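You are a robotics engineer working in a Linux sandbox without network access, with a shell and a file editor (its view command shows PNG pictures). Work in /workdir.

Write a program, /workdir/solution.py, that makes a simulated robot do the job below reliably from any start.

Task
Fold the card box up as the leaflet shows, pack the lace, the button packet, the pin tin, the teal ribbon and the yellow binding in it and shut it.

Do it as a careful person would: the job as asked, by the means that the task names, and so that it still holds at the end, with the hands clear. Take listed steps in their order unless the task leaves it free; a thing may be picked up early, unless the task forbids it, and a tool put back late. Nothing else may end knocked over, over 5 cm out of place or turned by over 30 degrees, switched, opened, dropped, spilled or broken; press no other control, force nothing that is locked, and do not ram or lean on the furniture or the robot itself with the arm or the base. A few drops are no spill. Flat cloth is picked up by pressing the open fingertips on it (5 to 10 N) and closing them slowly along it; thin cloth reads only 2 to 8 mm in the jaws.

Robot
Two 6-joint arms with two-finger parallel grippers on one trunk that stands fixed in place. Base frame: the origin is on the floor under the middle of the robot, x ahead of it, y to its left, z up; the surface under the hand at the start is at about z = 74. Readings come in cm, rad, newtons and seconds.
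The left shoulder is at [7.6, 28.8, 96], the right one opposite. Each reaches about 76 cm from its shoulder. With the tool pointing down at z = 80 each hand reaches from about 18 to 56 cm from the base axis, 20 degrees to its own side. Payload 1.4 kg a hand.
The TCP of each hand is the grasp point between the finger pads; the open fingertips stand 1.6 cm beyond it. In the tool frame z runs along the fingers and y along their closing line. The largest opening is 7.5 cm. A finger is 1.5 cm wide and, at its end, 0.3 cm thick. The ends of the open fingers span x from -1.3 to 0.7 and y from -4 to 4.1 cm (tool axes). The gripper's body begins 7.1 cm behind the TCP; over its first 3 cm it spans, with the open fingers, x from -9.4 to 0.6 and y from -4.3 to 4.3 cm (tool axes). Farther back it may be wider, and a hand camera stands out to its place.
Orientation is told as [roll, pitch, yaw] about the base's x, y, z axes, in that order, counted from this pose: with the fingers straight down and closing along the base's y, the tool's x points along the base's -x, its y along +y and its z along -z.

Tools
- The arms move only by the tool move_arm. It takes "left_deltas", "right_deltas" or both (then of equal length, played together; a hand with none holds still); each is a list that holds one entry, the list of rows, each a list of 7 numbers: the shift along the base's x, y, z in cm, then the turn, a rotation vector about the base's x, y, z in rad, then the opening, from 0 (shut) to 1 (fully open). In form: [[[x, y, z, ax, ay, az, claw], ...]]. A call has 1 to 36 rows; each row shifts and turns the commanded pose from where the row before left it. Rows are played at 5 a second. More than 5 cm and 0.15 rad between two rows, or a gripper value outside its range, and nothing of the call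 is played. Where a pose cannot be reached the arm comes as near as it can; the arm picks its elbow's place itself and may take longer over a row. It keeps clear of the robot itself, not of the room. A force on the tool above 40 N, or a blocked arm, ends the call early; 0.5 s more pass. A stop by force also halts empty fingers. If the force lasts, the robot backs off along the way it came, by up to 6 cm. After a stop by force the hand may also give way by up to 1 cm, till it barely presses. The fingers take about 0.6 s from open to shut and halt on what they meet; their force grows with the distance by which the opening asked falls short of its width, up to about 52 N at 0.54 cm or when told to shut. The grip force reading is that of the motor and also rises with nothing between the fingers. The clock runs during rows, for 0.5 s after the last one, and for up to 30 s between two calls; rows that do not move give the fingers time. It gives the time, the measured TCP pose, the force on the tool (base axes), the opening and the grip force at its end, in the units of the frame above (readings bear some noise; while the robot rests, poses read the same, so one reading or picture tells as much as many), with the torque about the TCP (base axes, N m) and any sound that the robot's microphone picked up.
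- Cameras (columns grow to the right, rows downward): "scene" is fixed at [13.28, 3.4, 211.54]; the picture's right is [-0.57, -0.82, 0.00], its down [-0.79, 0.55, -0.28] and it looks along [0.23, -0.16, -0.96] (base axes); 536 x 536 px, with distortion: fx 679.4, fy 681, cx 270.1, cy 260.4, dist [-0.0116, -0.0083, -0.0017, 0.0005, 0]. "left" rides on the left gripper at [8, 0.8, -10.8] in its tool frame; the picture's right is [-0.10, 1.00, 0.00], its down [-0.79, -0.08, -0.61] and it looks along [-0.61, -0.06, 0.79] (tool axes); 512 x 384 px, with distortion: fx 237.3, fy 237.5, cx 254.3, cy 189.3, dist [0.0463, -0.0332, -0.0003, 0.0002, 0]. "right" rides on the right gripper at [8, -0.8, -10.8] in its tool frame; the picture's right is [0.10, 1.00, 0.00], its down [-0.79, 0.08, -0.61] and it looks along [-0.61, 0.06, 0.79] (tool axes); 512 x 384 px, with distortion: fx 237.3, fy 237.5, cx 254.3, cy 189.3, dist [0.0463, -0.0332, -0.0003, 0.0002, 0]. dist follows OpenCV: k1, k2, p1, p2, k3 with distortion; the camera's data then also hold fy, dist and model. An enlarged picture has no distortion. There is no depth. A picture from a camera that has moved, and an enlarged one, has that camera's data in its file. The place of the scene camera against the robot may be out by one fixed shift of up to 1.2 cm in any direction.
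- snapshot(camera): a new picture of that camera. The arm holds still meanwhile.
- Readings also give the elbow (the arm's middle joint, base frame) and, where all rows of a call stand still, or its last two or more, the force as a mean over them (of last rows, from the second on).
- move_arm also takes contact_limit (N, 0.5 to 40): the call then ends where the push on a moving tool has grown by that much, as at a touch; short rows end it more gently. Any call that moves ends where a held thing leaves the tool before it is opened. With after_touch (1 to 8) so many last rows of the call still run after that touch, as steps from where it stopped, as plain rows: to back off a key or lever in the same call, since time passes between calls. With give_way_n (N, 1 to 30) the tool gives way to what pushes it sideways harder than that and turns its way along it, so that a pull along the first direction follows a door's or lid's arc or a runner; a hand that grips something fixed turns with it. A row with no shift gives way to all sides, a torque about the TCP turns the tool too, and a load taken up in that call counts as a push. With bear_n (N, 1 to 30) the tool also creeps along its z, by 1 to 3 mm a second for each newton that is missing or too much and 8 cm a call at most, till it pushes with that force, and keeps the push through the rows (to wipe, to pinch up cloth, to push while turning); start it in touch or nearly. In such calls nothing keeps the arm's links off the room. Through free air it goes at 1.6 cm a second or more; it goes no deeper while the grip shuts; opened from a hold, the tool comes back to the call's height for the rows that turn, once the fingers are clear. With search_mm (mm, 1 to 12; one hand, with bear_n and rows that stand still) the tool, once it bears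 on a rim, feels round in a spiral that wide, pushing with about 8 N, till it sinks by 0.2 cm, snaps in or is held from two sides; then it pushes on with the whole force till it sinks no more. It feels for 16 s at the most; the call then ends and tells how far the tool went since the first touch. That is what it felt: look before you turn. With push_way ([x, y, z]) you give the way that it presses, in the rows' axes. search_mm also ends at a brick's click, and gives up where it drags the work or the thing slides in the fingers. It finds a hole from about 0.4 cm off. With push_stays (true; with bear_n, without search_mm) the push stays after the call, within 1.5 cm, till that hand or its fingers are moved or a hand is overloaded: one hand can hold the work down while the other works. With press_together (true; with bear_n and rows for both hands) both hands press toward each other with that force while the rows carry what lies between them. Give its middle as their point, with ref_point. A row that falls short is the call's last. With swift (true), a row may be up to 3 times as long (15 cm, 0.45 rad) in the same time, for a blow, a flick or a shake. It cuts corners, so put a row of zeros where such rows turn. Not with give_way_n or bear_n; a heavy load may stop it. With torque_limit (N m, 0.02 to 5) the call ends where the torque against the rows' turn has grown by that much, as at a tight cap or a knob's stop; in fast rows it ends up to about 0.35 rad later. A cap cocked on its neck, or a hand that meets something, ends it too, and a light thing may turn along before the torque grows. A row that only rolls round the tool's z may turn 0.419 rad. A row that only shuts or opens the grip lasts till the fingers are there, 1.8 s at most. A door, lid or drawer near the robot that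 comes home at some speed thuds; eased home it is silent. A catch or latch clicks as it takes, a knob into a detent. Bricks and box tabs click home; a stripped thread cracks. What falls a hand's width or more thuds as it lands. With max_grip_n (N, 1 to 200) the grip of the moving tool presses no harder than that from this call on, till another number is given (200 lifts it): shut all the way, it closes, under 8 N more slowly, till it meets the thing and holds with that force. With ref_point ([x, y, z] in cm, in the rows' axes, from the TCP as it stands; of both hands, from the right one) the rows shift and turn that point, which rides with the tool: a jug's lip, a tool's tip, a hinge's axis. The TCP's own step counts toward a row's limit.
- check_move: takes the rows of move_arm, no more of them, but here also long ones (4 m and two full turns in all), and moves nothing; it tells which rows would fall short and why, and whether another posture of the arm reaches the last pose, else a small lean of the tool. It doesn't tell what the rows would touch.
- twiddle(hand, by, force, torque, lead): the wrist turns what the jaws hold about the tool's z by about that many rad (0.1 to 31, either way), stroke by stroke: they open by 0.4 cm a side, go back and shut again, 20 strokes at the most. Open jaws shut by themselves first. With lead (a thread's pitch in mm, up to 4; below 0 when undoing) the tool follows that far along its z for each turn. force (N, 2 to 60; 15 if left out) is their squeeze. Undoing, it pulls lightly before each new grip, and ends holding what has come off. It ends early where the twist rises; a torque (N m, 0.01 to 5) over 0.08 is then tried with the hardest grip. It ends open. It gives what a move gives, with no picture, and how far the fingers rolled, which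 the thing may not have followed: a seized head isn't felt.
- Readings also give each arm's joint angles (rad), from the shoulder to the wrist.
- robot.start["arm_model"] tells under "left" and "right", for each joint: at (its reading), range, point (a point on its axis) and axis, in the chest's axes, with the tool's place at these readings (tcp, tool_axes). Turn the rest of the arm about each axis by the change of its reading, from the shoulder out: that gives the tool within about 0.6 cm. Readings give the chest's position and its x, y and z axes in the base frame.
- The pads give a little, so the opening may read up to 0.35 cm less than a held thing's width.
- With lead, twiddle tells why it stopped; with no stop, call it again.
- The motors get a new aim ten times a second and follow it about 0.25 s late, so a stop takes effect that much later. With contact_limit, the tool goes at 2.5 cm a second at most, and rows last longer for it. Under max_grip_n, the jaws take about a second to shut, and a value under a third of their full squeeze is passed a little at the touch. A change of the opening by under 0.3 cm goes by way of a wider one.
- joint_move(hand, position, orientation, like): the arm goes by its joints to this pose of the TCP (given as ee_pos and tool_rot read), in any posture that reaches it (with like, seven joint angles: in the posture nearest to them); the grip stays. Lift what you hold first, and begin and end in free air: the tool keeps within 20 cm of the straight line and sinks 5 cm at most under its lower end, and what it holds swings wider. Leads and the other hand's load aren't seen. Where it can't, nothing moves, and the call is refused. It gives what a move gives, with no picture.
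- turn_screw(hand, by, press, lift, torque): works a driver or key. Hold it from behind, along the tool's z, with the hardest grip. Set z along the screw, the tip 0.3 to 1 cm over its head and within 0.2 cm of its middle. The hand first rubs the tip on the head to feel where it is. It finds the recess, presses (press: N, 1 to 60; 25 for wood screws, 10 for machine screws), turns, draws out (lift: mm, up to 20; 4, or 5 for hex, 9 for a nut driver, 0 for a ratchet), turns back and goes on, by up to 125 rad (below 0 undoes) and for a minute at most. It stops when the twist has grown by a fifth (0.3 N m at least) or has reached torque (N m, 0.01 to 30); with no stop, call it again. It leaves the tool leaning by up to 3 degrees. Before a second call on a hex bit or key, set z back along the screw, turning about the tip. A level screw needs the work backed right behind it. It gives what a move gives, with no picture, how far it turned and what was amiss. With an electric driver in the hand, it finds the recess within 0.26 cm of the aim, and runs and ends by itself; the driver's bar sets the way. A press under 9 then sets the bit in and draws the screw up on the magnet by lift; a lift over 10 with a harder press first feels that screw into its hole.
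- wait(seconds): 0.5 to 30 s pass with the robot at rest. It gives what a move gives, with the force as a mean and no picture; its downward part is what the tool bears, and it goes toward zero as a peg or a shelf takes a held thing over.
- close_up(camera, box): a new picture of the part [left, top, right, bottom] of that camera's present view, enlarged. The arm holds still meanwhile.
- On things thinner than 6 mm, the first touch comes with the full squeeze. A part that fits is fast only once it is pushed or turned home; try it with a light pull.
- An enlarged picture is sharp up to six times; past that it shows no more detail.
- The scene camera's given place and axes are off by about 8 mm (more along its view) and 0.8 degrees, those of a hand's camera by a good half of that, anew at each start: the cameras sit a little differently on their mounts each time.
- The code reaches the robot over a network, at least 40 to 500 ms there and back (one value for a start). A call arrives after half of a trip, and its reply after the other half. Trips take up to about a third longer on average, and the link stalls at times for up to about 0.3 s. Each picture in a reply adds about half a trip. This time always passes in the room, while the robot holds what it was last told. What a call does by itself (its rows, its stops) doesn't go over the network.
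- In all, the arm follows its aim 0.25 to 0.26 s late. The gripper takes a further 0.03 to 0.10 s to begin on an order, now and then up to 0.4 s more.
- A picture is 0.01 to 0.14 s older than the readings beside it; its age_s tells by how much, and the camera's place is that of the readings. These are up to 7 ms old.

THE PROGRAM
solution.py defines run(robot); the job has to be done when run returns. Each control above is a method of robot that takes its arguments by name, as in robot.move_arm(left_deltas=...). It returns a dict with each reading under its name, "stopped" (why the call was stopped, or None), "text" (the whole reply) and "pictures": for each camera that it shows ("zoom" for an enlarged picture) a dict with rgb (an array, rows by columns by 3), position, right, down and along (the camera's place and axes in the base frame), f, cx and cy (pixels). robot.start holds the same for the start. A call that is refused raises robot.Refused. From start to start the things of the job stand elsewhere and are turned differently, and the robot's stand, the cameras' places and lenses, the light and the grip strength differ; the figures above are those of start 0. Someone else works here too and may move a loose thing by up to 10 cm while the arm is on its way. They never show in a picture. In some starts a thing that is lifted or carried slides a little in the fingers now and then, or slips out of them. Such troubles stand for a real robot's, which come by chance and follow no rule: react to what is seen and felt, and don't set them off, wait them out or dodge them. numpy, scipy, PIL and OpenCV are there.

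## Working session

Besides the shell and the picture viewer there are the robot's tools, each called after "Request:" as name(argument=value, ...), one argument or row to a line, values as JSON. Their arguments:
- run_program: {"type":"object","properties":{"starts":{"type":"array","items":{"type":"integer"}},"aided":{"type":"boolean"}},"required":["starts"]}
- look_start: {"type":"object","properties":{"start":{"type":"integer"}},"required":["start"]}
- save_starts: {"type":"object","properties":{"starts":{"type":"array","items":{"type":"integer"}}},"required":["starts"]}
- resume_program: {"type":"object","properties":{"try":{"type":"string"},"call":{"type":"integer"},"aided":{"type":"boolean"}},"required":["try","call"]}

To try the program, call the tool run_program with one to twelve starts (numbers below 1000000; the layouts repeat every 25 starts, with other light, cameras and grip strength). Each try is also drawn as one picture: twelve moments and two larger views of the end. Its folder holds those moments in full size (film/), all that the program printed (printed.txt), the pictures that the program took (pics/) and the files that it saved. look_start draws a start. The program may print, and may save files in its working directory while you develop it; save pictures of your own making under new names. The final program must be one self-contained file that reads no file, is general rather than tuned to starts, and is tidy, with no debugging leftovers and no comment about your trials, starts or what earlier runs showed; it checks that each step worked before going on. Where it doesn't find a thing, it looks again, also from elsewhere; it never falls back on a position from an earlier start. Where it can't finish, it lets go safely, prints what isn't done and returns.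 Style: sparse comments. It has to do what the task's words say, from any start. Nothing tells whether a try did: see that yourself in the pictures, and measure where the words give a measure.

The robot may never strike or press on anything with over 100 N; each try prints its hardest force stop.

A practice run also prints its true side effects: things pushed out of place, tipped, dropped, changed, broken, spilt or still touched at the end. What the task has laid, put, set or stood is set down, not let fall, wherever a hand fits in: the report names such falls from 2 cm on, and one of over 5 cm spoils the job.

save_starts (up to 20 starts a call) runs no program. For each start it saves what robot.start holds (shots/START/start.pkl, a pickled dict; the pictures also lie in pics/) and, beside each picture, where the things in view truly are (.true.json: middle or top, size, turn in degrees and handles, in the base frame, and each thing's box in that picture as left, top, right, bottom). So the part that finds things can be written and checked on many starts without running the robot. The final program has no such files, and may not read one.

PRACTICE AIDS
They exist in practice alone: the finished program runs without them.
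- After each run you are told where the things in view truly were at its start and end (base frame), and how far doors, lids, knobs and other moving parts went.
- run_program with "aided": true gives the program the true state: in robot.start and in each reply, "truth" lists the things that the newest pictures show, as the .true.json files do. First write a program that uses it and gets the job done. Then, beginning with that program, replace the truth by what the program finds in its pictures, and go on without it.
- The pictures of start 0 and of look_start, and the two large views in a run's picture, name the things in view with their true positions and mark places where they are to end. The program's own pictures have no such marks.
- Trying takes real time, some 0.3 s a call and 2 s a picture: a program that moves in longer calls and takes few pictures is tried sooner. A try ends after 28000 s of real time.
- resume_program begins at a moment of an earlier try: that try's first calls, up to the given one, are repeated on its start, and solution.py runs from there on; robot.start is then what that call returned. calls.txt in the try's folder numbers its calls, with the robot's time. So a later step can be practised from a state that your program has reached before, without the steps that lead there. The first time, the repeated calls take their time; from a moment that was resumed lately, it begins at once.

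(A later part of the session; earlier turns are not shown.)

Request:
run_program(
  starts=[14,0,6,13,19,2],
  aided=true,
)

```text
start 14: the program ran to its end; ended at 1431 s after 784 calls; force stops 0; side effects: none; picture: runs/087_start14/film.png
truly, at the start (base frame, cm): card box middle [40.1, -4.6, 74.1], turned 10.0 degrees; lace middle [35.9, 34.5, 74.9], turned 166.0 degrees; card box inside top [40.1, -4.4, 74.3], turned 10.0 degrees; button packet middle [62.3, 33.9, 74.9], turned -16.0 degrees; pin tin middle [60.5, -25.9, 74.9], turned -12.0 degrees; teal ribbon middle [42.0, -30.7, 74.9], turned 151.0 degrees; yellow binding middle [49.5, -43.3, 74.9], turned 73.0 degrees; card box left back ear middle [26.9, 3.7, 74.1], turned to 0.0 degrees (shut 90.0, open 0.0); card box left lid wing middle [26.0, 14.1, 74.1], turned to 0.0 degrees (shut 90.0, open 0.0); card box back wall middle [38.2, 5.8, 74.1], turned to -0.0 degrees (shut 90.0, open 0.0); card box left side middle [28.7, -6.6, 74.1], turned to 0.0 degrees (shut 90.0, open 0.0); card box lid middle [36.4, 15.7, 74.1], turned to 0.0 degrees (shut 90.0, open 0.0); card box left front ear middle [30.6, -17.2, 74.1], turned to -0.0 degrees (shut 90.0, open 0.0); card box front wall middle [42.0, -15.0, 74.1], turned to -0.0 degrees (shut 90.0, open 0.0); card box wall top middle [42.5, -17.7, 74.1], turned to -0.0 degrees (shut 90.0, open 0.0); card box lid flap middle [34.7, 25.2, 74.1], turned to 0.0 degrees (shut 90.0, open 0.0)
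truly, at the end (base frame, cm): card box middle [38.9, -6.6, 74.1], turned 12.0 degrees; card box wall top middle [40.5, -14.3, 79.0], turned to 81.8 degrees (shut 90.0, open 0.0); card box back wall middle [37.2, 1.5, 76.6], turned to 87.3 degrees (shut 90.0, open 0.0); card box front wall middle [40.6, -14.6, 76.6], turned to 89.5 degrees (shut 90.0, open 0.0); card box left front ear middle [34.4, -15.6, 76.6], turned to 89.6 degrees (shut 90.0, open 0.0); card box lid flap middle [40.4, -13.5, 77.0], turned to 87.1 degrees (shut 90.0, open 0.0); card box inner wall middle [40.5, -14.0, 76.7], turned to 97.2 degrees (shut 90.0, open 0.0); card box left back ear middle [31.0, -0.3, 76.6], turned to 89.4 degrees (shut 90.0, open 0.0); card box lid middle [38.8, -5.9, 79.0], turned to 92.5 degrees (shut 90.0, open 0.0); card box right lid wing middle [47.4, -4.4, 77.1], turned to 87.7 degrees (shut 90.0, open 0.0); card box right side middle [47.9, -4.8, 76.6], turned to 89.2 degrees (shut 90.0, open 0.0); card box left lid wing middle [30.3, -8.0, 77.1], turned to 87.7 degrees (shut 90.0, open 0.0); card box left side middle [30.0, -8.5, 76.6], turned to 89.5 degrees (shut 90.0, open 0.0); leaflet middle [78.5, -5.6, 87.3], turned -96.0 degrees
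truly, parts that move: card box left back ear turns from 90 (shut) to 0 (open) degrees: 0 at the start, -56.5 to 165.5 on the way, 89.4 at the end; card box left lid wing turns from 90 (shut) to 0 (open) degrees: 0 at the start, 0 to 162.2 on the way, 87.7 at the end; card box back wall turns from 90 (shut) to 0 (open) degrees: -0 at the start, -1.5 to 90.5 on the way, 87.3 at the end; card box left side turns from 90 (shut) to 0 (open) degrees: 0 at the start, -0.1 to 155.2 on the way, 89.5 at the end; card box lid turns from 90 (shut) to 0 (open) degrees: 0 at the start, -12.5 to 92.5 on the way, 92.5 at the end; card box left front ear turns from 90 (shut) to 0 (open) degrees: -0 at the start, -56.6 to 156.4 on the way, 89.6 at the end; card box front wall turns from 90 (shut) to 0 (open) degrees: -0 at the start, -0 to 90.7 on the way, 89.5 at the end; card box wall top turns from 90 (shut) to 0 (open) degrees: -0 at the start, -0 to 98.5 on the way, 81.8 at the end

start 0: the program ran to its end; ended at 701 s after 376 calls; force stops 0; side effects: none; picture: runs/087_start0/film.png
truly, at the start (base frame, cm): card box middle [48.7, -11.3, 74.1], turned 39.0 degrees; lace middle [51.1, 27.0, 74.9], turned 42.0 degrees; card box inside top [48.6, -11.2, 74.3], turned 39.0 degrees; button packet middle [61.8, 9.2, 74.9], turned -35.0 degrees; pin tin middle [64.5, -29.8, 74.9], turned 90.0 degrees; teal ribbon middle [36.5, -30.5, 74.9], turned 99.0 degrees; yellow binding middle [51.0, -45.5, 74.9], turned -67.0 degrees; card box lid middle [35.8, 4.8, 74.1], turned to -0.0 degrees (shut 90.0, open 0.0); card box lid flap middle [29.8, 12.3, 74.1], turned to 0.0 degrees (shut 90.0, open 0.0); card box left lid wing middle [27.4, -1.6, 74.1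], turned to 0.0 degrees (shut 90.0, open 0.0); card box right lid wing middle [43.8, 11.6, 74.1], turned to 0.0 degrees (shut 90.0, open 0.0); card box left side middle [39.6, -18.6, 74.1], turned to 0.0 degrees (shut 90.0, open 0.0); card box back wall middle [42.1, -3.1, 74.1], turned to -0.0 degrees (shut 90.0, open 0.0); card box left back ear middle [33.1, -10.3, 74.1], turned to 0.0 degrees (shut 90.0, open 0.0); card box left front ear middle [46.4, -26.9, 74.1], turned to -0.0 degrees (shut 90.0, open 0.0); card box right back ear middle [51.1, 4.1, 74.1], turned to 0.0 degrees (shut 90.0, open 0.0)
truly, at the end (base frame, cm): card box middle [39.5, -8.1, 74.1], turned 5.0 degrees; lace middle [54.0, 31.9, 74.9], turned 3.0 degrees; card box inside top [39.5, -7.9, 74.3], turned 5.0 degrees; button packet middle [61.8, 9.2, 74.9], turned -35.0 degrees; pin tin middle [64.5, -29.8, 74.9], turned 90.0 degrees; teal ribbon middle [36.1, -37.7, 74.9], turned 85.0 degrees; card box inner wall middle [41.0, -24.0, 74.2], turned to -0.0 degrees (shut 90.0, open 0.0); card box wall top middle [40.8, -21.3, 74.2], turned to -0.0 degrees (shut 90.0, open 0.0); card box left front ear middle [30.0, -19.7, 76.1], turned to -7.5 degrees (shut 90.0, open 0.0); card box front wall middle [40.5, -18.6, 74.2], turned to 0.1 degrees (shut 90.0, open 0.0); card box right front ear middle [51.1, -17.6, 76.3], turned to -18.2 degrees (shut 90.0, open 0.0); card box lid middle [37.6, 12.5, 74.2], turned to -0.1 degrees (shut 90.0, open 0.0); card box lid flap middle [36.7, 22.0, 74.2], turned to 0.1 degrees (shut 90.0, open 0.0); card box left lid wing middle [27.0, 11.8, 74.2], turned to 0.2 degrees (shut 90.0, open 0.0); card box left side middle [29.3, -9.0, 76.3], turned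 to 63.8 degrees (shut 90.0, open 0.0); card box left back ear middle [31.0, -0.7, 77.5], turned to 82.4 degrees (shut 90.0, open 0.0)
truly, parts that move: card box lid turns from 90 (shut) to 0 (open) degrees: -0 at the start, -0.1 to -0 on the way, -0.1 at the end; card box lid flap turns from 90 (shut) to 0 (open) degrees: 0 at the start, 0 to 0.2 on the way, 0.1 at the end; card box left lid wing turns from 90 (shut) to 0 (open) degrees: 0 at the start, 0 to 0.3 on the way, 0.2 at the end; card box right lid wing turns from 90 (shut) to 0 (open) degrees: 0 at the start, 0 to 3.2 on the way, 1.3 at the end; card box left side turns from 90 (shut) to 0 (open) degrees: 0 at the start, -0.1 to 147.4 on the way, 63.8 at the end; card box back wall turns from 90 (shut) to 0 (open) degrees: -0 at the start, -0 to 9.2 on the way, 0 at the end; card box left back ear turns from 90 (shut) to 0 (open) degrees: 0 at the start, -28.5 to 156.6 on the way, 82.4 at the end; card box left front ear turns from 90 (shut) to 0 (open) degrees: -0 at the start, -28.6 to -0 on the way, -7.5 at the end
Not done: fold_ear near front ear does not succeed

start 6: the program ran to its end; ended at 700 s after 294 calls; force stops 1, the hardest at 40 N; side effects: none; picture: runs/087_start6/film.png
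truly, at the start (base frame, cm): card box middle [49.2, -11.8, 74.1], turned 12.0 degrees; lace middle [51.3, 34.4, 74.9], turned -86.0 degrees; card box inside top [49.1, -11.7, 74.3], turned 12.0 degrees; button packet middle [71.0, 32.6, 74.9], turned -90.0 degrees; pin tin middle [39.0, -35.6, 74.9], turned 112.0 degrees; teal ribbon middle [61.4, -42.0, 74.9], turned 150.0 degrees; yellow binding middle [65.0, -32.3, 74.9], turned -24.0 degrees; card box left side middle [37.9, -14.2, 74.1], turned to 0.0 degrees (shut 90.0, open 0.0); card box left back ear middle [35.7, -3.9, 74.1], turned to 0.0 degrees (shut 90.0, open 0.0); card box left front ear middle [40.1, -24.7, 74.1], turned to -0.0 degrees (shut 90.0, open 0.0); card box left lid wing middle [34.5, 6.5, 74.1], turned to 0.0 degrees (shut 90.0, open 0.0); card box back wall middle [47.0, -1.5, 74.1], turned to -0.0 degrees (shut 90.0, open 0.0); card box front wall middle [51.4, -22.2, 74.1], turned to -0.0 degrees (shut 90.0, open 0.0); card box wall top middle [51.9, -24.9, 74.1], turned to -0.0 degrees (shut 90.0, open 0.0); card box inner wall middle [52.5, -27.5, 74.1], turned to 0.0 degrees (shut 90.0, open 0.0); card box lid flap middle [42.9, 17.7, 74.1], turned to 0.0 degrees (shut 90.0, open 0.0)
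truly, at the end (base frame, cm): card box middle [37.8, -8.5, 74.1], turned -1.0 degrees; lace middle [51.3, 34.4, 74.9], turned -86.0 degrees; card box inside top [37.8, -8.3, 74.3], turned -1.0 degrees; button packet middle [71.0, 32.6, 74.9], turned -90.0 degrees; pin tin middle [39.0, -35.6, 74.9], turned 112.0 degrees; teal ribbon middle [61.4, -42.0, 74.9], turned 150.0 degrees; yellow binding middle [65.0, -32.3, 74.9], turned -24.0 degrees; card box left front ear middle [27.0, -19.0, 76.1], turned to -10.7 degrees (shut 90.0, open 0.0); card box wall top middle [37.6, -21.8, 74.2], turned to -0.0 degrees (shut 90.0, open 0.0); card box inner wall middle [37.5, -24.5, 74.2], turned to -0.0 degrees (shut 90.0, open 0.0); card box front wall middle [37.6, -19.1, 74.2], turned to 0.2 degrees (shut 90.0, open 0.0); card box right front ear middle [48.5, -19.1, 76.3], turned to -25.6 degrees (shut 90.0, open 0.0); card box left side middle [27.7, -8.3, 76.3], turned to 65.5 degrees (shut 90.0, open 0.0); card box left lid wing middle [27.7, 12.6, 74.2], turned to 0.1 degrees (shut 90.0, open 0.0); card box right side middle [47.4, -8.7, 76.5], turned to 79.5 degrees (shut 90.0, open 0.0); card box left back ear middle [30.3, -0.1, 77.4], turned to 82.1 degrees (shut 90.0, open 0.0)
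truly, parts that move: card box left side turns from 90 (shut) to 0 (open) degrees: 0 at the start, -0.4 to 146.4 on the way, 65.5 at the end; card box left back ear turns from 90 (shut) to 0 (open) degrees: 0 at the start, -10.2 to 151.7 on the way, 82.1 at the end; card box left front ear turns from 90 (shut) to 0 (open) degrees: -0 at the start, -26.7 to -0 on the way, -10.7 at the end; card box left lid wing turns from 90 (shut) to 0 (open) degrees: 0 at the start, 0 to 0.2 on the way, 0.1 at the end; card box back wall turns from 90 (shut) to 0 (open) degrees: -0 at the start, -0.6 to 9.2 on the way, 0.1 at the end; card box front wall turns from 90 (shut) to 0 (open) degrees: -0 at the start, -0 to 0.4 on the way, 0.2 at the end; card box wall top turns from 90 (shut) to 0 (open) degrees: -0 at the start, -0 to -0 on the way, -0 at the end; card box inner wall turns from 90 (shut) to 0 (open) degrees: 0 at the start, 0 to 0 on the way, -0 at the end
Not done: fold_ear near front ear does not succeed

start 13: the program ran to its end; ended at 874 s after 480 calls; force stops 0; side effects: none; picture: runs/087_start13/film.png
truly, at the start (base frame, cm): card box middle [47.3, -4.8, 74.1], turned -23.0 degrees; lace middle [52.2, 38.5, 74.9], turned 70.0 degrees; card box inside top [47.4, -4.7, 74.3], turned -23.0 degrees; button packet middle [40.4, 28.5, 74.9], turned -7.0 degrees; pin tin middle [57.5, -28.9, 74.9], turned -21.0 degrees; teal ribbon middle [36.6, -44.4, 74.9], turned 10.0 degrees; yellow binding middle [56.0, -39.7, 74.9], turned 148.0 degrees; card box left side middle [36.6, -0.4, 74.1], turned to 0.0 degrees (shut 90.0, open 0.0); card box left back ear middle [40.7, 9.3, 74.1], turned to 0.0 degrees (shut 90.0, open 0.0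); card box left front ear middle [32.5, -10.3, 74.1], turned to -0.0 degrees (shut 90.0, open 0.0); card box left lid wing middle [45.6, 18.5, 74.1], turned to 0.0 degrees (shut 90.0, open 0.0); card box back wall middle [51.3, 4.9, 74.1], turned to -0.0 degrees (shut 90.0, open 0.0); card box front wall middle [43.2, -14.6, 74.1], turned to -0.0 degrees (shut 90.0, open 0.0); card box wall top middle [42.2, -17.1, 74.1], turned to -0.0 degrees (shut 90.0, open 0.0); card box inner wall middle [41.2, -19.6, 74.1], turned to 0.0 degrees (shut 90.0, open 0.0); card box lid middle [55.2, 14.2, 74.1], turned to 0.0 degrees (shut 90.0, open 0.0)
truly, at the end (base frame, cm): card box middle [39.7, -9.1, 74.1], turned 12.0 degrees; lace middle [52.2, 38.5, 74.9], turned 70.0 degrees; card box inside top [39.7, -8.9, 74.3], turned 12.0 degrees; button packet middle [40.4, 33.8, 74.9], turned 7.0 degrees; pin tin middle [65.5, -33.0, 74.9], turned -16.0 degrees; teal ribbon middle [36.6, -44.4, 74.9], turned 10.0 degrees; yellow binding middle [56.0, -39.7, 74.9], turned 148.0 degrees; card box lid flap middle [34.8, 14.6, 88.0], turned to 1.4 degrees (shut 90.0, open 0.0); card box wall top middle [41.3, -16.8, 79.0], turned to 79.3 degrees (shut 90.0, open 0.0); card box lid middle [36.1, 8.5, 80.8], turned to 38.7 degrees (shut 90.0, open 0.0); card box left front ear middle [35.1, -18.0, 76.6], turned to 89.9 degrees (shut 90.0, open 0.0); card box left lid wing middle [25.7, 6.6, 81.0], turned to 0.3 degrees (shut 90.0, open 0.0); card box front wall middle [41.3, -17.1, 76.6], turned to 89.5 degrees (shut 90.0, open 0.0); card box inner wall middle [41.2, -16.4, 76.7], turned to 99.7 degrees (shut 90.0, open 0.0); card box right lid wing middle [46.4, 10.8, 81.0], turned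 to 1.0 degrees (shut 90.0, open 0.0); card box left side middle [30.7, -10.9, 76.6], turned to 88.6 degrees (shut 90.0, open 0.0)
truly, parts that move: card box left side turns from 90 (shut) to 0 (open) degrees: 0 at the start, -0.9 to 151.8 on the way, 88.6 at the end; card box left back ear turns from 90 (shut) to 0 (open) degrees: 0 at the start, -45.2 to 150.4 on the way, 79.6 at the end; card box left front ear turns from 90 (shut) to 0 (open) degrees: -0 at the start, -45.2 to 166.2 on the way, 89.9 at the end; card box left lid wing turns from 90 (shut) to 0 (open) degrees: 0 at the start, 0 to 0.3 on the way, 0.3 at the end; card box back wall turns from 90 (shut) to 0 (open) degrees: -0 at the start, -1.5 to 27.6 on the way, 4.2 at the end; card box front wall turns from 90 (shut) to 0 (open) degrees: -0 at the start, -0 to 90.9 on the way, 89.5 at the end; card box wall top turns from 90 (shut) to 0 (open) degrees: -0 at the start, -0 to 98.3 on the way, 79.3 at the end; card box inner wall turns from 90 (shut) to 0 (open) degrees: 0 at the start, 0 to 106.2 on the way, 99.7 at the end
Not done: raise_back back does not succeed

start 19: the program ran to its end; ended at 1682 s after 804 calls; force stops 0; side effects: none; picture: runs/087_start19/film.png
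truly, at the start (base frame, cm): card box middle [52.6, -19.3, 74.1], turned -19.0 degrees; lace middle [52.9, 23.4, 74.9], turned 62.0 degrees; card box inside top [52.7, -19.2, 74.3], turned -19.0 degrees; button packet middle [68.8, 23.3, 74.9], turned 103.0 degrees; pin tin middle [71.1, -26.8, 74.9], turned 170.0 degrees; teal ribbon middle [39.3, -40.9, 74.9], turned 177.0 degrees; yellow binding middle [64.1, -45.7, 74.9], turned -142.0 degrees; card box inner wall middle [47.5, -34.5, 74.1], turned to 0.0 degrees (shut 90.0, open 0.0); card box wall top middle [48.4, -32.0, 74.1], turned to -0.0 degrees (shut 90.0, open 0.0); card box left front ear middle [38.3, -25.8, 74.1], turned to -0.0 degrees (shut 90.0, open 0.0); card box front wall middle [49.3, -29.4, 74.1], turned to -0.0 degrees (shut 90.0, open 0.0)
truly, at the end (base frame, cm): card box middle [39.6, -8.4, 74.1], turned 11.0 degrees; teal ribbon middle [34.5, -12.5, 75.2], turned -158.0 degrees; card box wall top middle [41.1, -16.1, 79.0], turned to 80.9 degrees (shut 90.0, open 0.0); card box back wall middle [38.0, -0.3, 76.6], turned to 87.4 degrees (shut 90.0, open 0.0); card box lid flap middle [41.0, -15.3, 77.0], turned to 87.2 degrees (shut 90.0, open 0.0); card box front wall middle [41.2, -16.4, 76.6], turned to 89.5 degrees (shut 90.0, open 0.0); card box inner wall middle [41.1, -15.7, 76.7], turned to 98.2 degrees (shut 90.0, open 0.0); card box lid middle [39.5, -7.7, 79.0], turned to 92.4 degrees (shut 90.0, open 0.0); card box left lid wing middle [30.9, -9.7, 77.1], turned to 87.7 degrees (shut 90.0, open 0.0); card box left side middle [30.6, -10.2, 76.6], turned to 89.2 degrees (shut 90.0, open 0.0); card box right side middle [48.6, -6.6, 76.6], turned to 89.2 degrees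 (shut 90.0, open 0.0)
truly, parts that move: card box inner wall turns from 90 (shut) to 0 (open) degrees: 0 at the start, 0 to 108.5 on the way, 98.2 at the end; card box wall top turns from 90 (shut) to 0 (open) degrees: -0 at the start, -0 to 98.3 on the way, 80.9 at the end; card box left front ear turns from 90 (shut) to 0 (open) degrees: -0 at the start, -37.1 to 161 on the way, 89.6 at the end; card box front wall turns from 90 (shut) to 0 (open) degrees: -0 at the start, -0 to 90.7 on the way, 89.5 at the end; card box right front ear turns from 90 (shut) to 0 (open) degrees: -0 at the start, -26.3 to 167.5 on the way, 89.6 at the end; card box left side turns from 90 (shut) to 0 (open) degrees: 0 at the start, 0 to 149.4 on the way, 89.2 at the end; card box right side turns from 90 (shut) to 0 (open) degrees: 0 at the start, 0 to 146.2 on the way, 89.2 at the end; card box left back ear turns from 90 (shut) to 0 (open) degrees: 0 at the start, -37.1 to 162.1 on the way, 89.5 at the end

start 2: the program ran to its end; ended at 737 s after 331 calls; force stops 0; side effects: none; picture: runs/087_start2/film.png
truly, at the start (base frame, cm): card box middle [46.7, -11.4, 74.1], turned -6.0 degrees; lace middle [55.1, 39.9, 74.9], turned -161.0 degrees; card box inside top [46.7, -11.2, 74.3], turned -6.0 degrees; button packet middle [30.8, 16.4, 74.9], turned 57.0 degrees; pin tin middle [36.9, -34.0, 74.9], turned -116.0 degrees; teal ribbon middle [33.4, -44.6, 74.9], turned 108.0 degrees; yellow binding middle [54.9, -37.7, 74.9], turned 74.0 degrees; card box left back ear middle [36.4, 0.3, 74.1], turned to 0.0 degrees (shut 90.0, open 0.0); card box left lid wing middle [38.5, 10.6, 74.1], turned to 0.0 degrees (shut 90.0, open 0.0);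 card box left side middle [35.2, -10.1, 74.1], turned to 0.0 degrees (shut 90.0, open 0.0); card box back wall middle [47.9, -0.9, 74.1], turned to -0.0 degrees (shut 90.0, open 0.0); card box lid middle [49.0, 9.1, 74.1], turned to 0.0 degrees (shut 90.0, open 0.0); card box lid flap middle [50.0, 18.7, 74.1], turned to 0.0 degrees (shut 90.0, open 0.0); card box left front ear middle [34.1, -20.8, 74.1], turned to -0.0 degrees (shut 90.0, open 0.0); card box right lid wing middle [59.5, 8.3, 74.1], turned to 0.0 degrees (shut 90.0, open 0.0); card box front wall middle [45.6, -21.9, 74.1], turned to -0.0 degrees (shut 90.0, open 0.0)
truly, at the end (base frame, cm): card box middle [39.0, -8.8, 74.1], turned 3.0 degrees; lace middle [55.1, 39.9, 74.9], turned -161.0 degrees; card box inside top [39.0, -8.6, 74.3], turned 3.0 degrees; pin tin middle [43.4, -36.6, 74.9], turned -118.0 degrees; teal ribbon middle [33.4, -44.6, 74.9], turned 108.0 degrees; yellow binding middle [54.9, -37.7, 74.9], turned 74.0 degrees; card box left front ear middle [29.0, -20.0, 76.2], turned to -7.0 degrees (shut 90.0, open 0.0); card box inner wall middle [39.7, -24.8, 74.2], turned to -0.0 degrees (shut 90.0, open 0.0); card box wall top middle [39.6, -22.1, 74.2], turned to -0.0 degrees (shut 90.0, open 0.0); card box left lid wing middle [27.5, 11.6, 74.2], turned to 0.2 degrees (shut 90.0, open 0.0); card box front wall middle [39.5, -19.4, 74.2], turned to 0.1 degrees (shut 90.0, open 0.0); card box lid middle [38.1, 11.8, 74.2], turned to -0.1 degrees (shut 90.0, open 0.0); card box left back ear middle [30.9, -1.0, 77.5], turned to 82.5 degrees (shut 90.0, open 0.0); card box lid flap middle [37.6, 21.4, 74.2], turned to 0.3 degrees (shut 90.0, open 0.0); card box back wall middle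 [38.5, 1.7, 74.2], turned to 0.0 degrees (shut 90.0, open 0.0); card box right front ear middle [50.1, -18.9, 76.3], turned to -18.8 degrees (shut 90.0, open 0.0)
truly, parts that move: card box left back ear turns from 90 (shut) to 0 (open) degrees: 0 at the start, -7.2 to 151.9 on the way, 82.5 at the end; card box left lid wing turns from 90 (shut) to 0 (open) degrees: 0 at the start, 0 to 0.2 on the way, 0.2 at the end; card box left side turns from 90 (shut) to 0 (open) degrees: 0 at the start, -1.2 to 144.3 on the way, 64.2 at the end; card box back wall turns from 90 (shut) to 0 (open) degrees: -0 at the start, -0 to 8.9 on the way, 0 at the end; card box lid turns from 90 (shut) to 0 (open) degrees: 0 at the start, -0.1 to 0 on the way, -0.1 at the end; card box lid flap turns from 90 (shut) to 0 (open) degrees: 0 at the start, 0 to 0.4 on the way, 0.3 at the end; card box left front ear turns from 90 (shut) to 0 (open) degrees: -0 at the start, -21 to -0 on the way, -7 at the end; card box right lid wing turns from 90 (shut) to 0 (open) degrees: 0 at the start, 0 to 3.1 on the way, 1.2 at the end
Not done: fold_ear near front ear does not succeed
```

```bash
cd /workdir; for s in 0 6 2; do echo "### $s"; sed -n '/== wall far wall/,$p' runs/087_start$s/log.txt | grep -v '^up\|^touch\|^  \.\|   look' | cut -c1-140 | awk '/^press/{p=$0; next} {if(p){print p; p=""} print}' | tail -32; done
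```

```text
### 0
lifted r tip [-13.71  -5.38   0.34] F [ 5.64 -1.72  7.21] w6.27 lag0.15 6.7 (39.5 -8.1 5) nW20 nF0 nB0
press r tip [-6.   -4.7   1.86] F [  4.86  -1.24 -16.65] w3.51 lag0.19 4.5 (39.6 -8.1 5) nW147 nF-29 nB-28
== wall near wall | call 267 t471 cpu44 (39.6 -8.1 5) nW81? fW85? nF-11 fF-18 nB-11? fB-18? fw1
pair left [75, 5, 15] hold [-0.  -6.   1.9] [ 0.  0. -1.] room 4.2 merit 7.9
pin r tip [ 0.3  -6.27  0.15] F [ -0.31  -0.04 -14.27] w0.00 lag0.07 3.2 (39.6 -8.1 5) fB-18
ear l tip [3.77 8.79 1.75] F [ 0.4  -1.31 -0.34] w5.06 lag0.02 0.9 (39.6 -8.1 5) fB93
pair left [0, 0, 15] hold [-4.22 -5.96  1.98] [-0.11  0.22 -0.97] room 4.8 merit 4.6
pin r tip [-3.75 -6.48  0.11] F [ -0.24   0.14 -14.43] w0.00 lag0.11 3.5 (39.6 -8.1 5) fB46
ear l tip [7.86 3.36 2.41] F [ 0.89 -0.84 -0.45] w0.00 lag0.02 0.8 (39.6 -8.1 5) fB158
== fold_ear far back ear | call 296 t533 cpu46 (39.6 -8.1 5) nW81 fW76? nF-11 fF-18 nB-11? fB82? fw1?
pair left [75, 12, 15] hold [-0.  -6.   1.9] [ 0.  0. -1.] room 4.1 merit 6.5
pin r tip [ 0.35 -6.3   0.15] F [ -0.34   0.04 -14.24] w0.00 lag0.07 3.2 (39.6 -8.1 5) nB-11
ear l tip [-3.56  4.92  3.64] F [ 2.05 -1.76 -1.82] w5.05 lag0.02 1.2 (39.6 -8.1 5) nB94
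pair left [0, 0, 15] hold [-0.  -6.   1.9] [ 0.  0. -1.] room 4.6 merit 3.9
pin r tip [ 0.36 -6.34  0.14] F [ -0.32   0.01 -14.19] w0.00 lag0.07 3.2 (39.6 -8.1 5) nB46
ear l tip [-5.4   3.76  2.71] F [ 1.01 -1.02 -2.15] w0.02 lag0.01 0.4 (39.6 -8.1 5) nB157
== fold_ear near back ear | call 323 t585 cpu50 (39.6 -8.1 5) nW69 fW76? nF-11 fF-18 nB82? fB82? fw1?
pair right [75, 12, 15] hold [0.28 4.16 1.96] [ 0.17 -0.17 -0.97] room 3.5 merit 6.0
pin l tip [-0.13  3.78  0.07] F [  0.24   0.39 -14.5 ] w0.02 lag0.09 6.3 (39.6 -8.1 5) nF-11
ear r tip [-5.18 -5.17  3.42] F [-0.36  0.45 -0.27] w5.04 lag0.01 0.4 (39.6 -8.1 5) nF-8
pair right [0, 0, 15] hold [0.39 5.98 1.95] [ 0.   -0.24 -0.97] room 4.2 merit 5.2
pin l tip [-0.16  5.64  0.08] F [  0.32   0.39 -14.49] w0.02 lag0.09 5.3 (39.5 -8.1 5) nF-8
ear r tip [-7.42 -4.53  2.62] F [-0.12  0.31 -0.03] w0.01 lag0.01 0.2 (39.5 -8.1 5) nF-8
== fold_ear near front ear | call 350 t644 cpu53 (39.5 -8.1 5) nW64 fW76? nF-8 fF-18 nB82? fB82? fw1?
pair right [75, 12, 15] hold [0.39 5.98 1.95] [ 0.   -0.24 -0.97] room 3.6 merit 6.2
pin l tip [-0.04  5.79  0.07] F [  0.32   0.45 -14.51] w0.02 lag0.08 5.3 (39.5 -8.1 5) nF-8
ear r tip [-5.31 -5.16  3.29] F [-0.26 -0.07  1.09] w5.00 lag0.01 0.2 (39.5 -8.1 5) nF-8
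pair right [0, 0, 15] hold [0.39 5.98 1.95] [ 0.   -0.24 -0.97] room 4.2 merit 5.3
pin l tip [-0.17  5.86  0.06] F [  0.31   0.25 -14.48] w0.02 lag0.09 5.2 (39.5 -8.1 5) nF-8
ear r tip [-7.47 -4.63  2.51] F [-0.27 -0.07  1.02] w0.00 lag0.01 0.1 (39.5 -8.1 5) nF-8
== fold_ear near front ear | call 376 t701 cpu55 (39.5 -8.1 5) nW64 fW76? nF-8 fF-18 nB82? fB82? fw1?
GIVEN UP fold_ear near front ear does not succeed
### 6
pair left [75, 5, 15] hold [ 0.  -6.   1.9] [ 0.  0. -1.] room 5.2 merit 7.4
pin r tip [ 0.06 -5.75  0.15] F [  0.12  -0.26 -14.64] w0.01 lag0.07 3.0 (37.9 -8.4 -1) fB-27
ear l tip [3.67 9.16 1.97] F [ 1.05 -2.58 -2.65] w5.01 lag0.02 0.7 (37.9 -8.4 -1) fB92
pair left [0, 0, 15] hold [ 0.11 -6.4   1.86] [ 0.08  0.23 -0.97] room 3.7 merit 4.6
pin r tip [ 0.13 -5.91  0.09] F [ -0.02  -0.07 -14.63] w0.01 lag0.08 3.9 (37.9 -8.4 -1) fB47
ear l tip [8.49 4.78 2.58] F [ 1.03 -1.59 -1.53] w0.00 lag0.02 0.7 (37.9 -8.4 -1) fB164
== fold_ear far back ear | call 208 t483 cpu34 (37.9 -8.4 -1) nW82 fW80 nF-10 fF-26 nB-10 fB87? fw1?
pair left [75, 12, 15] hold [ 0.  -6.   1.9] [ 0.  0. -1.] room 3.4 merit 5.1
pin r tip [-0.   -5.72  0.17] F [ -0.02  -0.33 -14.53] w0.01 lag0.06 2.9 (37.9 -8.4 -1) nB-10
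ear l tip [-1.84  5.39  3.7 ] F [ 2.14 -2.42 -3.37] w5.03 lag0.02 0.7 (37.9 -8.4 -1) nB94
pair left [0, 5, 15] hold [ 0.  -6.   1.9] [ 0.  0. -1.] room 3.9 merit 3.3
pin r tip [ 0.06 -5.72  0.18] F [  0.09  -0.35 -14.61] w0.01 lag0.07 2.9 (37.9 -8.4 -1) nB49
ear l tip [-5.76  4.24  2.76] F [ 0.66 -1.39 -2.55] w0.00 lag0.02 0.5 (37.9 -8.4 -1) nB152
== fold_ear near back ear | call 235 t548 cpu39 (37.9 -8.4 -1) nW70 fW80 nF-10 fF-26 nB82 fB87? fw1?
pair right [75, 12, 15] hold [0.39 6.01 1.95] [-0.   -0.24 -0.97] room 4.1 merit 6.5
pin l tip [-0.    6.48  0.08] F [  0.15  -0.28 -14.45] w0.00 lag0.08 5.1 (37.9 -8.4 -1) nF-10
NOTE ['stopped in row 5 (right hand): the force on the tool passed its limit at 40 N (the readings are from after the stop); the commanded p
adrift right [-0.06 -0.03  0.03] [-0.04 -0.31  0.26 -0.13 -0.08 -0.09]
ear r tip [-5.47 -4.68  3.48] F [ 0.2  -0.09 -0.12] w4.95 lag0.01 0.1 (37.8 -8.5 -1) nF-10
adrift left [ 0.24 -0.35  0.82] [ 0.11 -0.24 -1.51  1.08  0.    0.17]
pair right [0, 0, 15] hold [0.39 6.01 1.95] [-0.   -0.24 -0.97] room 4.6 merit 5.7
pin l tip [0.02 6.29 0.1 ] F [  0.24  -0.1  -14.39] w0.00 lag0.08 5.2 (37.8 -8.5 -1) nF-10
ear r tip [-7.55 -4.    2.63] F [-0.06  0.08 -0.16] w0.01 lag0.00 0.1 (37.8 -8.5 -1) nF-10
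== fold_ear near front ear | call 266 t625 cpu41 (37.8 -8.5 -1) nW66 fW80 nF-10 fF-26 nB82 fB87? fw1?
pair right [75, 12, 15] hold [0.39 6.01 1.95] [-0.   -0.24 -0.97] room 4.1 merit 6.4
pin l tip [-0.05  6.34  0.08] F [  0.21  -0.21 -14.39] w0.00 lag0.09 5.1 (37.8 -8.5 -1) nF-10
ear r tip [-5.35 -4.77  3.44] F [-0.27 -0.53  0.29] w4.97 lag0.02 0.4 (37.8 -8.5 -1) nF-11
pair right [0, 0, 15] hold [0.39 6.01 1.95] [-0.   -0.24 -0.97] room 4.6 merit 5.7
pin l tip [-0.05  6.3   0.11] F [  0.21  -0.16 -14.4 ] w0.00 lag0.08 5.2 (37.8 -8.5 -1) nF-11
ear r tip [-7.68 -4.    2.72] F [ 0.38  0.16 -2.09] w0.01 lag0.01 0.3 (37.8 -8.5 -1) nF-11
== fold_ear near front ear | call 294 t698 cpu43 (37.8 -8.5 -1) nW66 fW80 nF-11 fF-26 nB82 fB87? fw1?
GIVEN UP fold_ear near front ear does not succeed
### 2
lifted r tip [-13.7   -4.27   0.36] F [ 5.57 -2.68  8.4 ] w6.06 lag0.16 6.6 (38.9 -8.9 2) nW18 nF0 nB0
press r tip [-6.59 -3.75  1.64] F [  4.62  -1.23 -16.57] w3.58 lag0.18 4.2 (39.1 -8.9 3) nW144 nF-21 nB0?
== wall near wall | call 226 t471 cpu34 (39.0 -8.8 3) nW81? fW86? nF-7 fF-19? nB-7? fB-19 fw1
pair left [75, 5, 15] hold [-0.  -6.   1.9] [ 0.  0. -1.] room 4.1 merit 7.9
pin r tip [ 0.25 -5.07  0.17] F [ -0.34  -0.17 -14.52] w0.00 lag0.06 3.2 (39.0 -8.8 3) fB-19
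ear l tip [3.55 9.83 1.92] F [ 1.11 -2.59 -2.29] w4.97 lag0.02 0.8 (39.0 -8.8 3) fB92
pair left [0, 0, 15] hold [ 0.08 -6.41  1.86] [ 0.08  0.23 -0.97] room 3.9 merit 5.0
pin r tip [ 0.11 -5.17  0.13] F [ -0.37  -0.24 -14.52] w0.00 lag0.08 4.1 (39.0 -8.8 3) fB46
ear l tip [8.07 4.91 2.61] F [ 1.17 -1.6  -1.65] w0.00 lag0.02 0.7 (39.0 -8.8 3) fB160
== fold_ear far back ear | call 253 t536 cpu36 (39.0 -8.8 3) nW81? fW76? nF-7 fF-19? nB-7? fB85 fw1
pair left [75, 12, 15] hold [-0.  -6.   1.9] [ 0.  0. -1.] room 4.1 merit 6.6
pin r tip [ 0.23 -4.88  0.17] F [ -0.23  -0.41 -14.77] w0.00 lag0.07 3.2 (39.0 -8.8 3) nB-7
ear l tip [-2.94  5.96  3.67] F [ 1.89 -1.85 -2.28] w5.03 lag0.03 0.9 (39.0 -8.8 3) nB97
pair left [0, 0, 15] hold [-0.  -6.   1.9] [ 0.  0. -1.] room 4.9 merit 4.0
pin r tip [ 0.29 -5.    0.17] F [ -0.25  -0.43 -14.61] w0.00 lag0.07 3.2 (39.0 -8.8 3) nB50
ear l tip [-5.22  4.83  2.84] F [ 0.79 -1.51 -2.8 ] w0.00 lag0.01 0.5 (39.0 -8.8 3) nB152
== fold_ear near back ear | call 280 t599 cpu40 (39.0 -8.8 3) nW72? fW76? nF-7 fF-19 nB83 fB85? fw1?
pair right [75, 12, 15] hold [0.39 5.99 1.95] [ 0.   -0.24 -0.97] room 3.8 merit 6.6
pin l tip [0.06 7.07 0.09] F [ -0.06  -0.43 -14.25] w0.00 lag0.08 5.3 (39.0 -8.8 3) nF-7
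ear r tip [-5.28 -3.98  3.41] F [-0.16 -0.42  0.49] w4.99 lag0.01 0.1 (39.0 -8.8 3) nF-7
pair right [0, 0, 15] hold [0.39 5.99 1.95] [ 0.   -0.24 -0.97] room 5.0 merit 5.4
pin l tip [-0.05  7.12  0.07] F [ -0.05  -0.41 -14.06] w0.00 lag0.08 5.2 (39.0 -8.8 3) nF-7
ear r tip [-7.55 -3.37  2.62] F [-0.06 -0.18  0.13] w0.01 lag0.01 0.1 (39.0 -8.8 3) nF-7
== fold_ear near front ear | call 305 t666 cpu43 (39.0 -8.8 3) nW64? fW76? nF-7 fF-19? nB83 fB85? fw1?
pair right [75, 12, 15] hold [0.27 4.17 1.96] [ 0.17 -0.17 -0.97] room 4.1 merit 6.6
pin l tip [-0.07  5.05  0.07] F [ -0.04  -0.52 -14.34] w0.00 lag0.09 6.3 (39.0 -8.8 3) nF-7
ear r tip [-5.3  -4.14  3.43] F [-0.07 -0.29 -0.02] w4.95 lag0.01 0.2 (39.0 -8.8 3) nF-7
pair right [0, 0, 15] hold [0.39 5.99 1.95] [ 0.   -0.24 -0.97] room 5.1 merit 5.4
pin l tip [-0.05  6.99  0.06] F [  0.01  -0.51 -14.03] w0.00 lag0.09 5.2 (39.0 -8.8 3) nF-7
ear r tip [-7.55 -3.5   2.52] F [-0.24 -0.25  1.05] w0.02 lag0.01 0.1 (39.0 -8.8 3) nF-7
== fold_ear near front ear | call 331 t734 cpu45 (39.0 -8.8 3) nW64? fW76? nF-7 fF-19? nB82 fB85? fw1?
GIVEN UP fold_ear near front ear does not succeed
```

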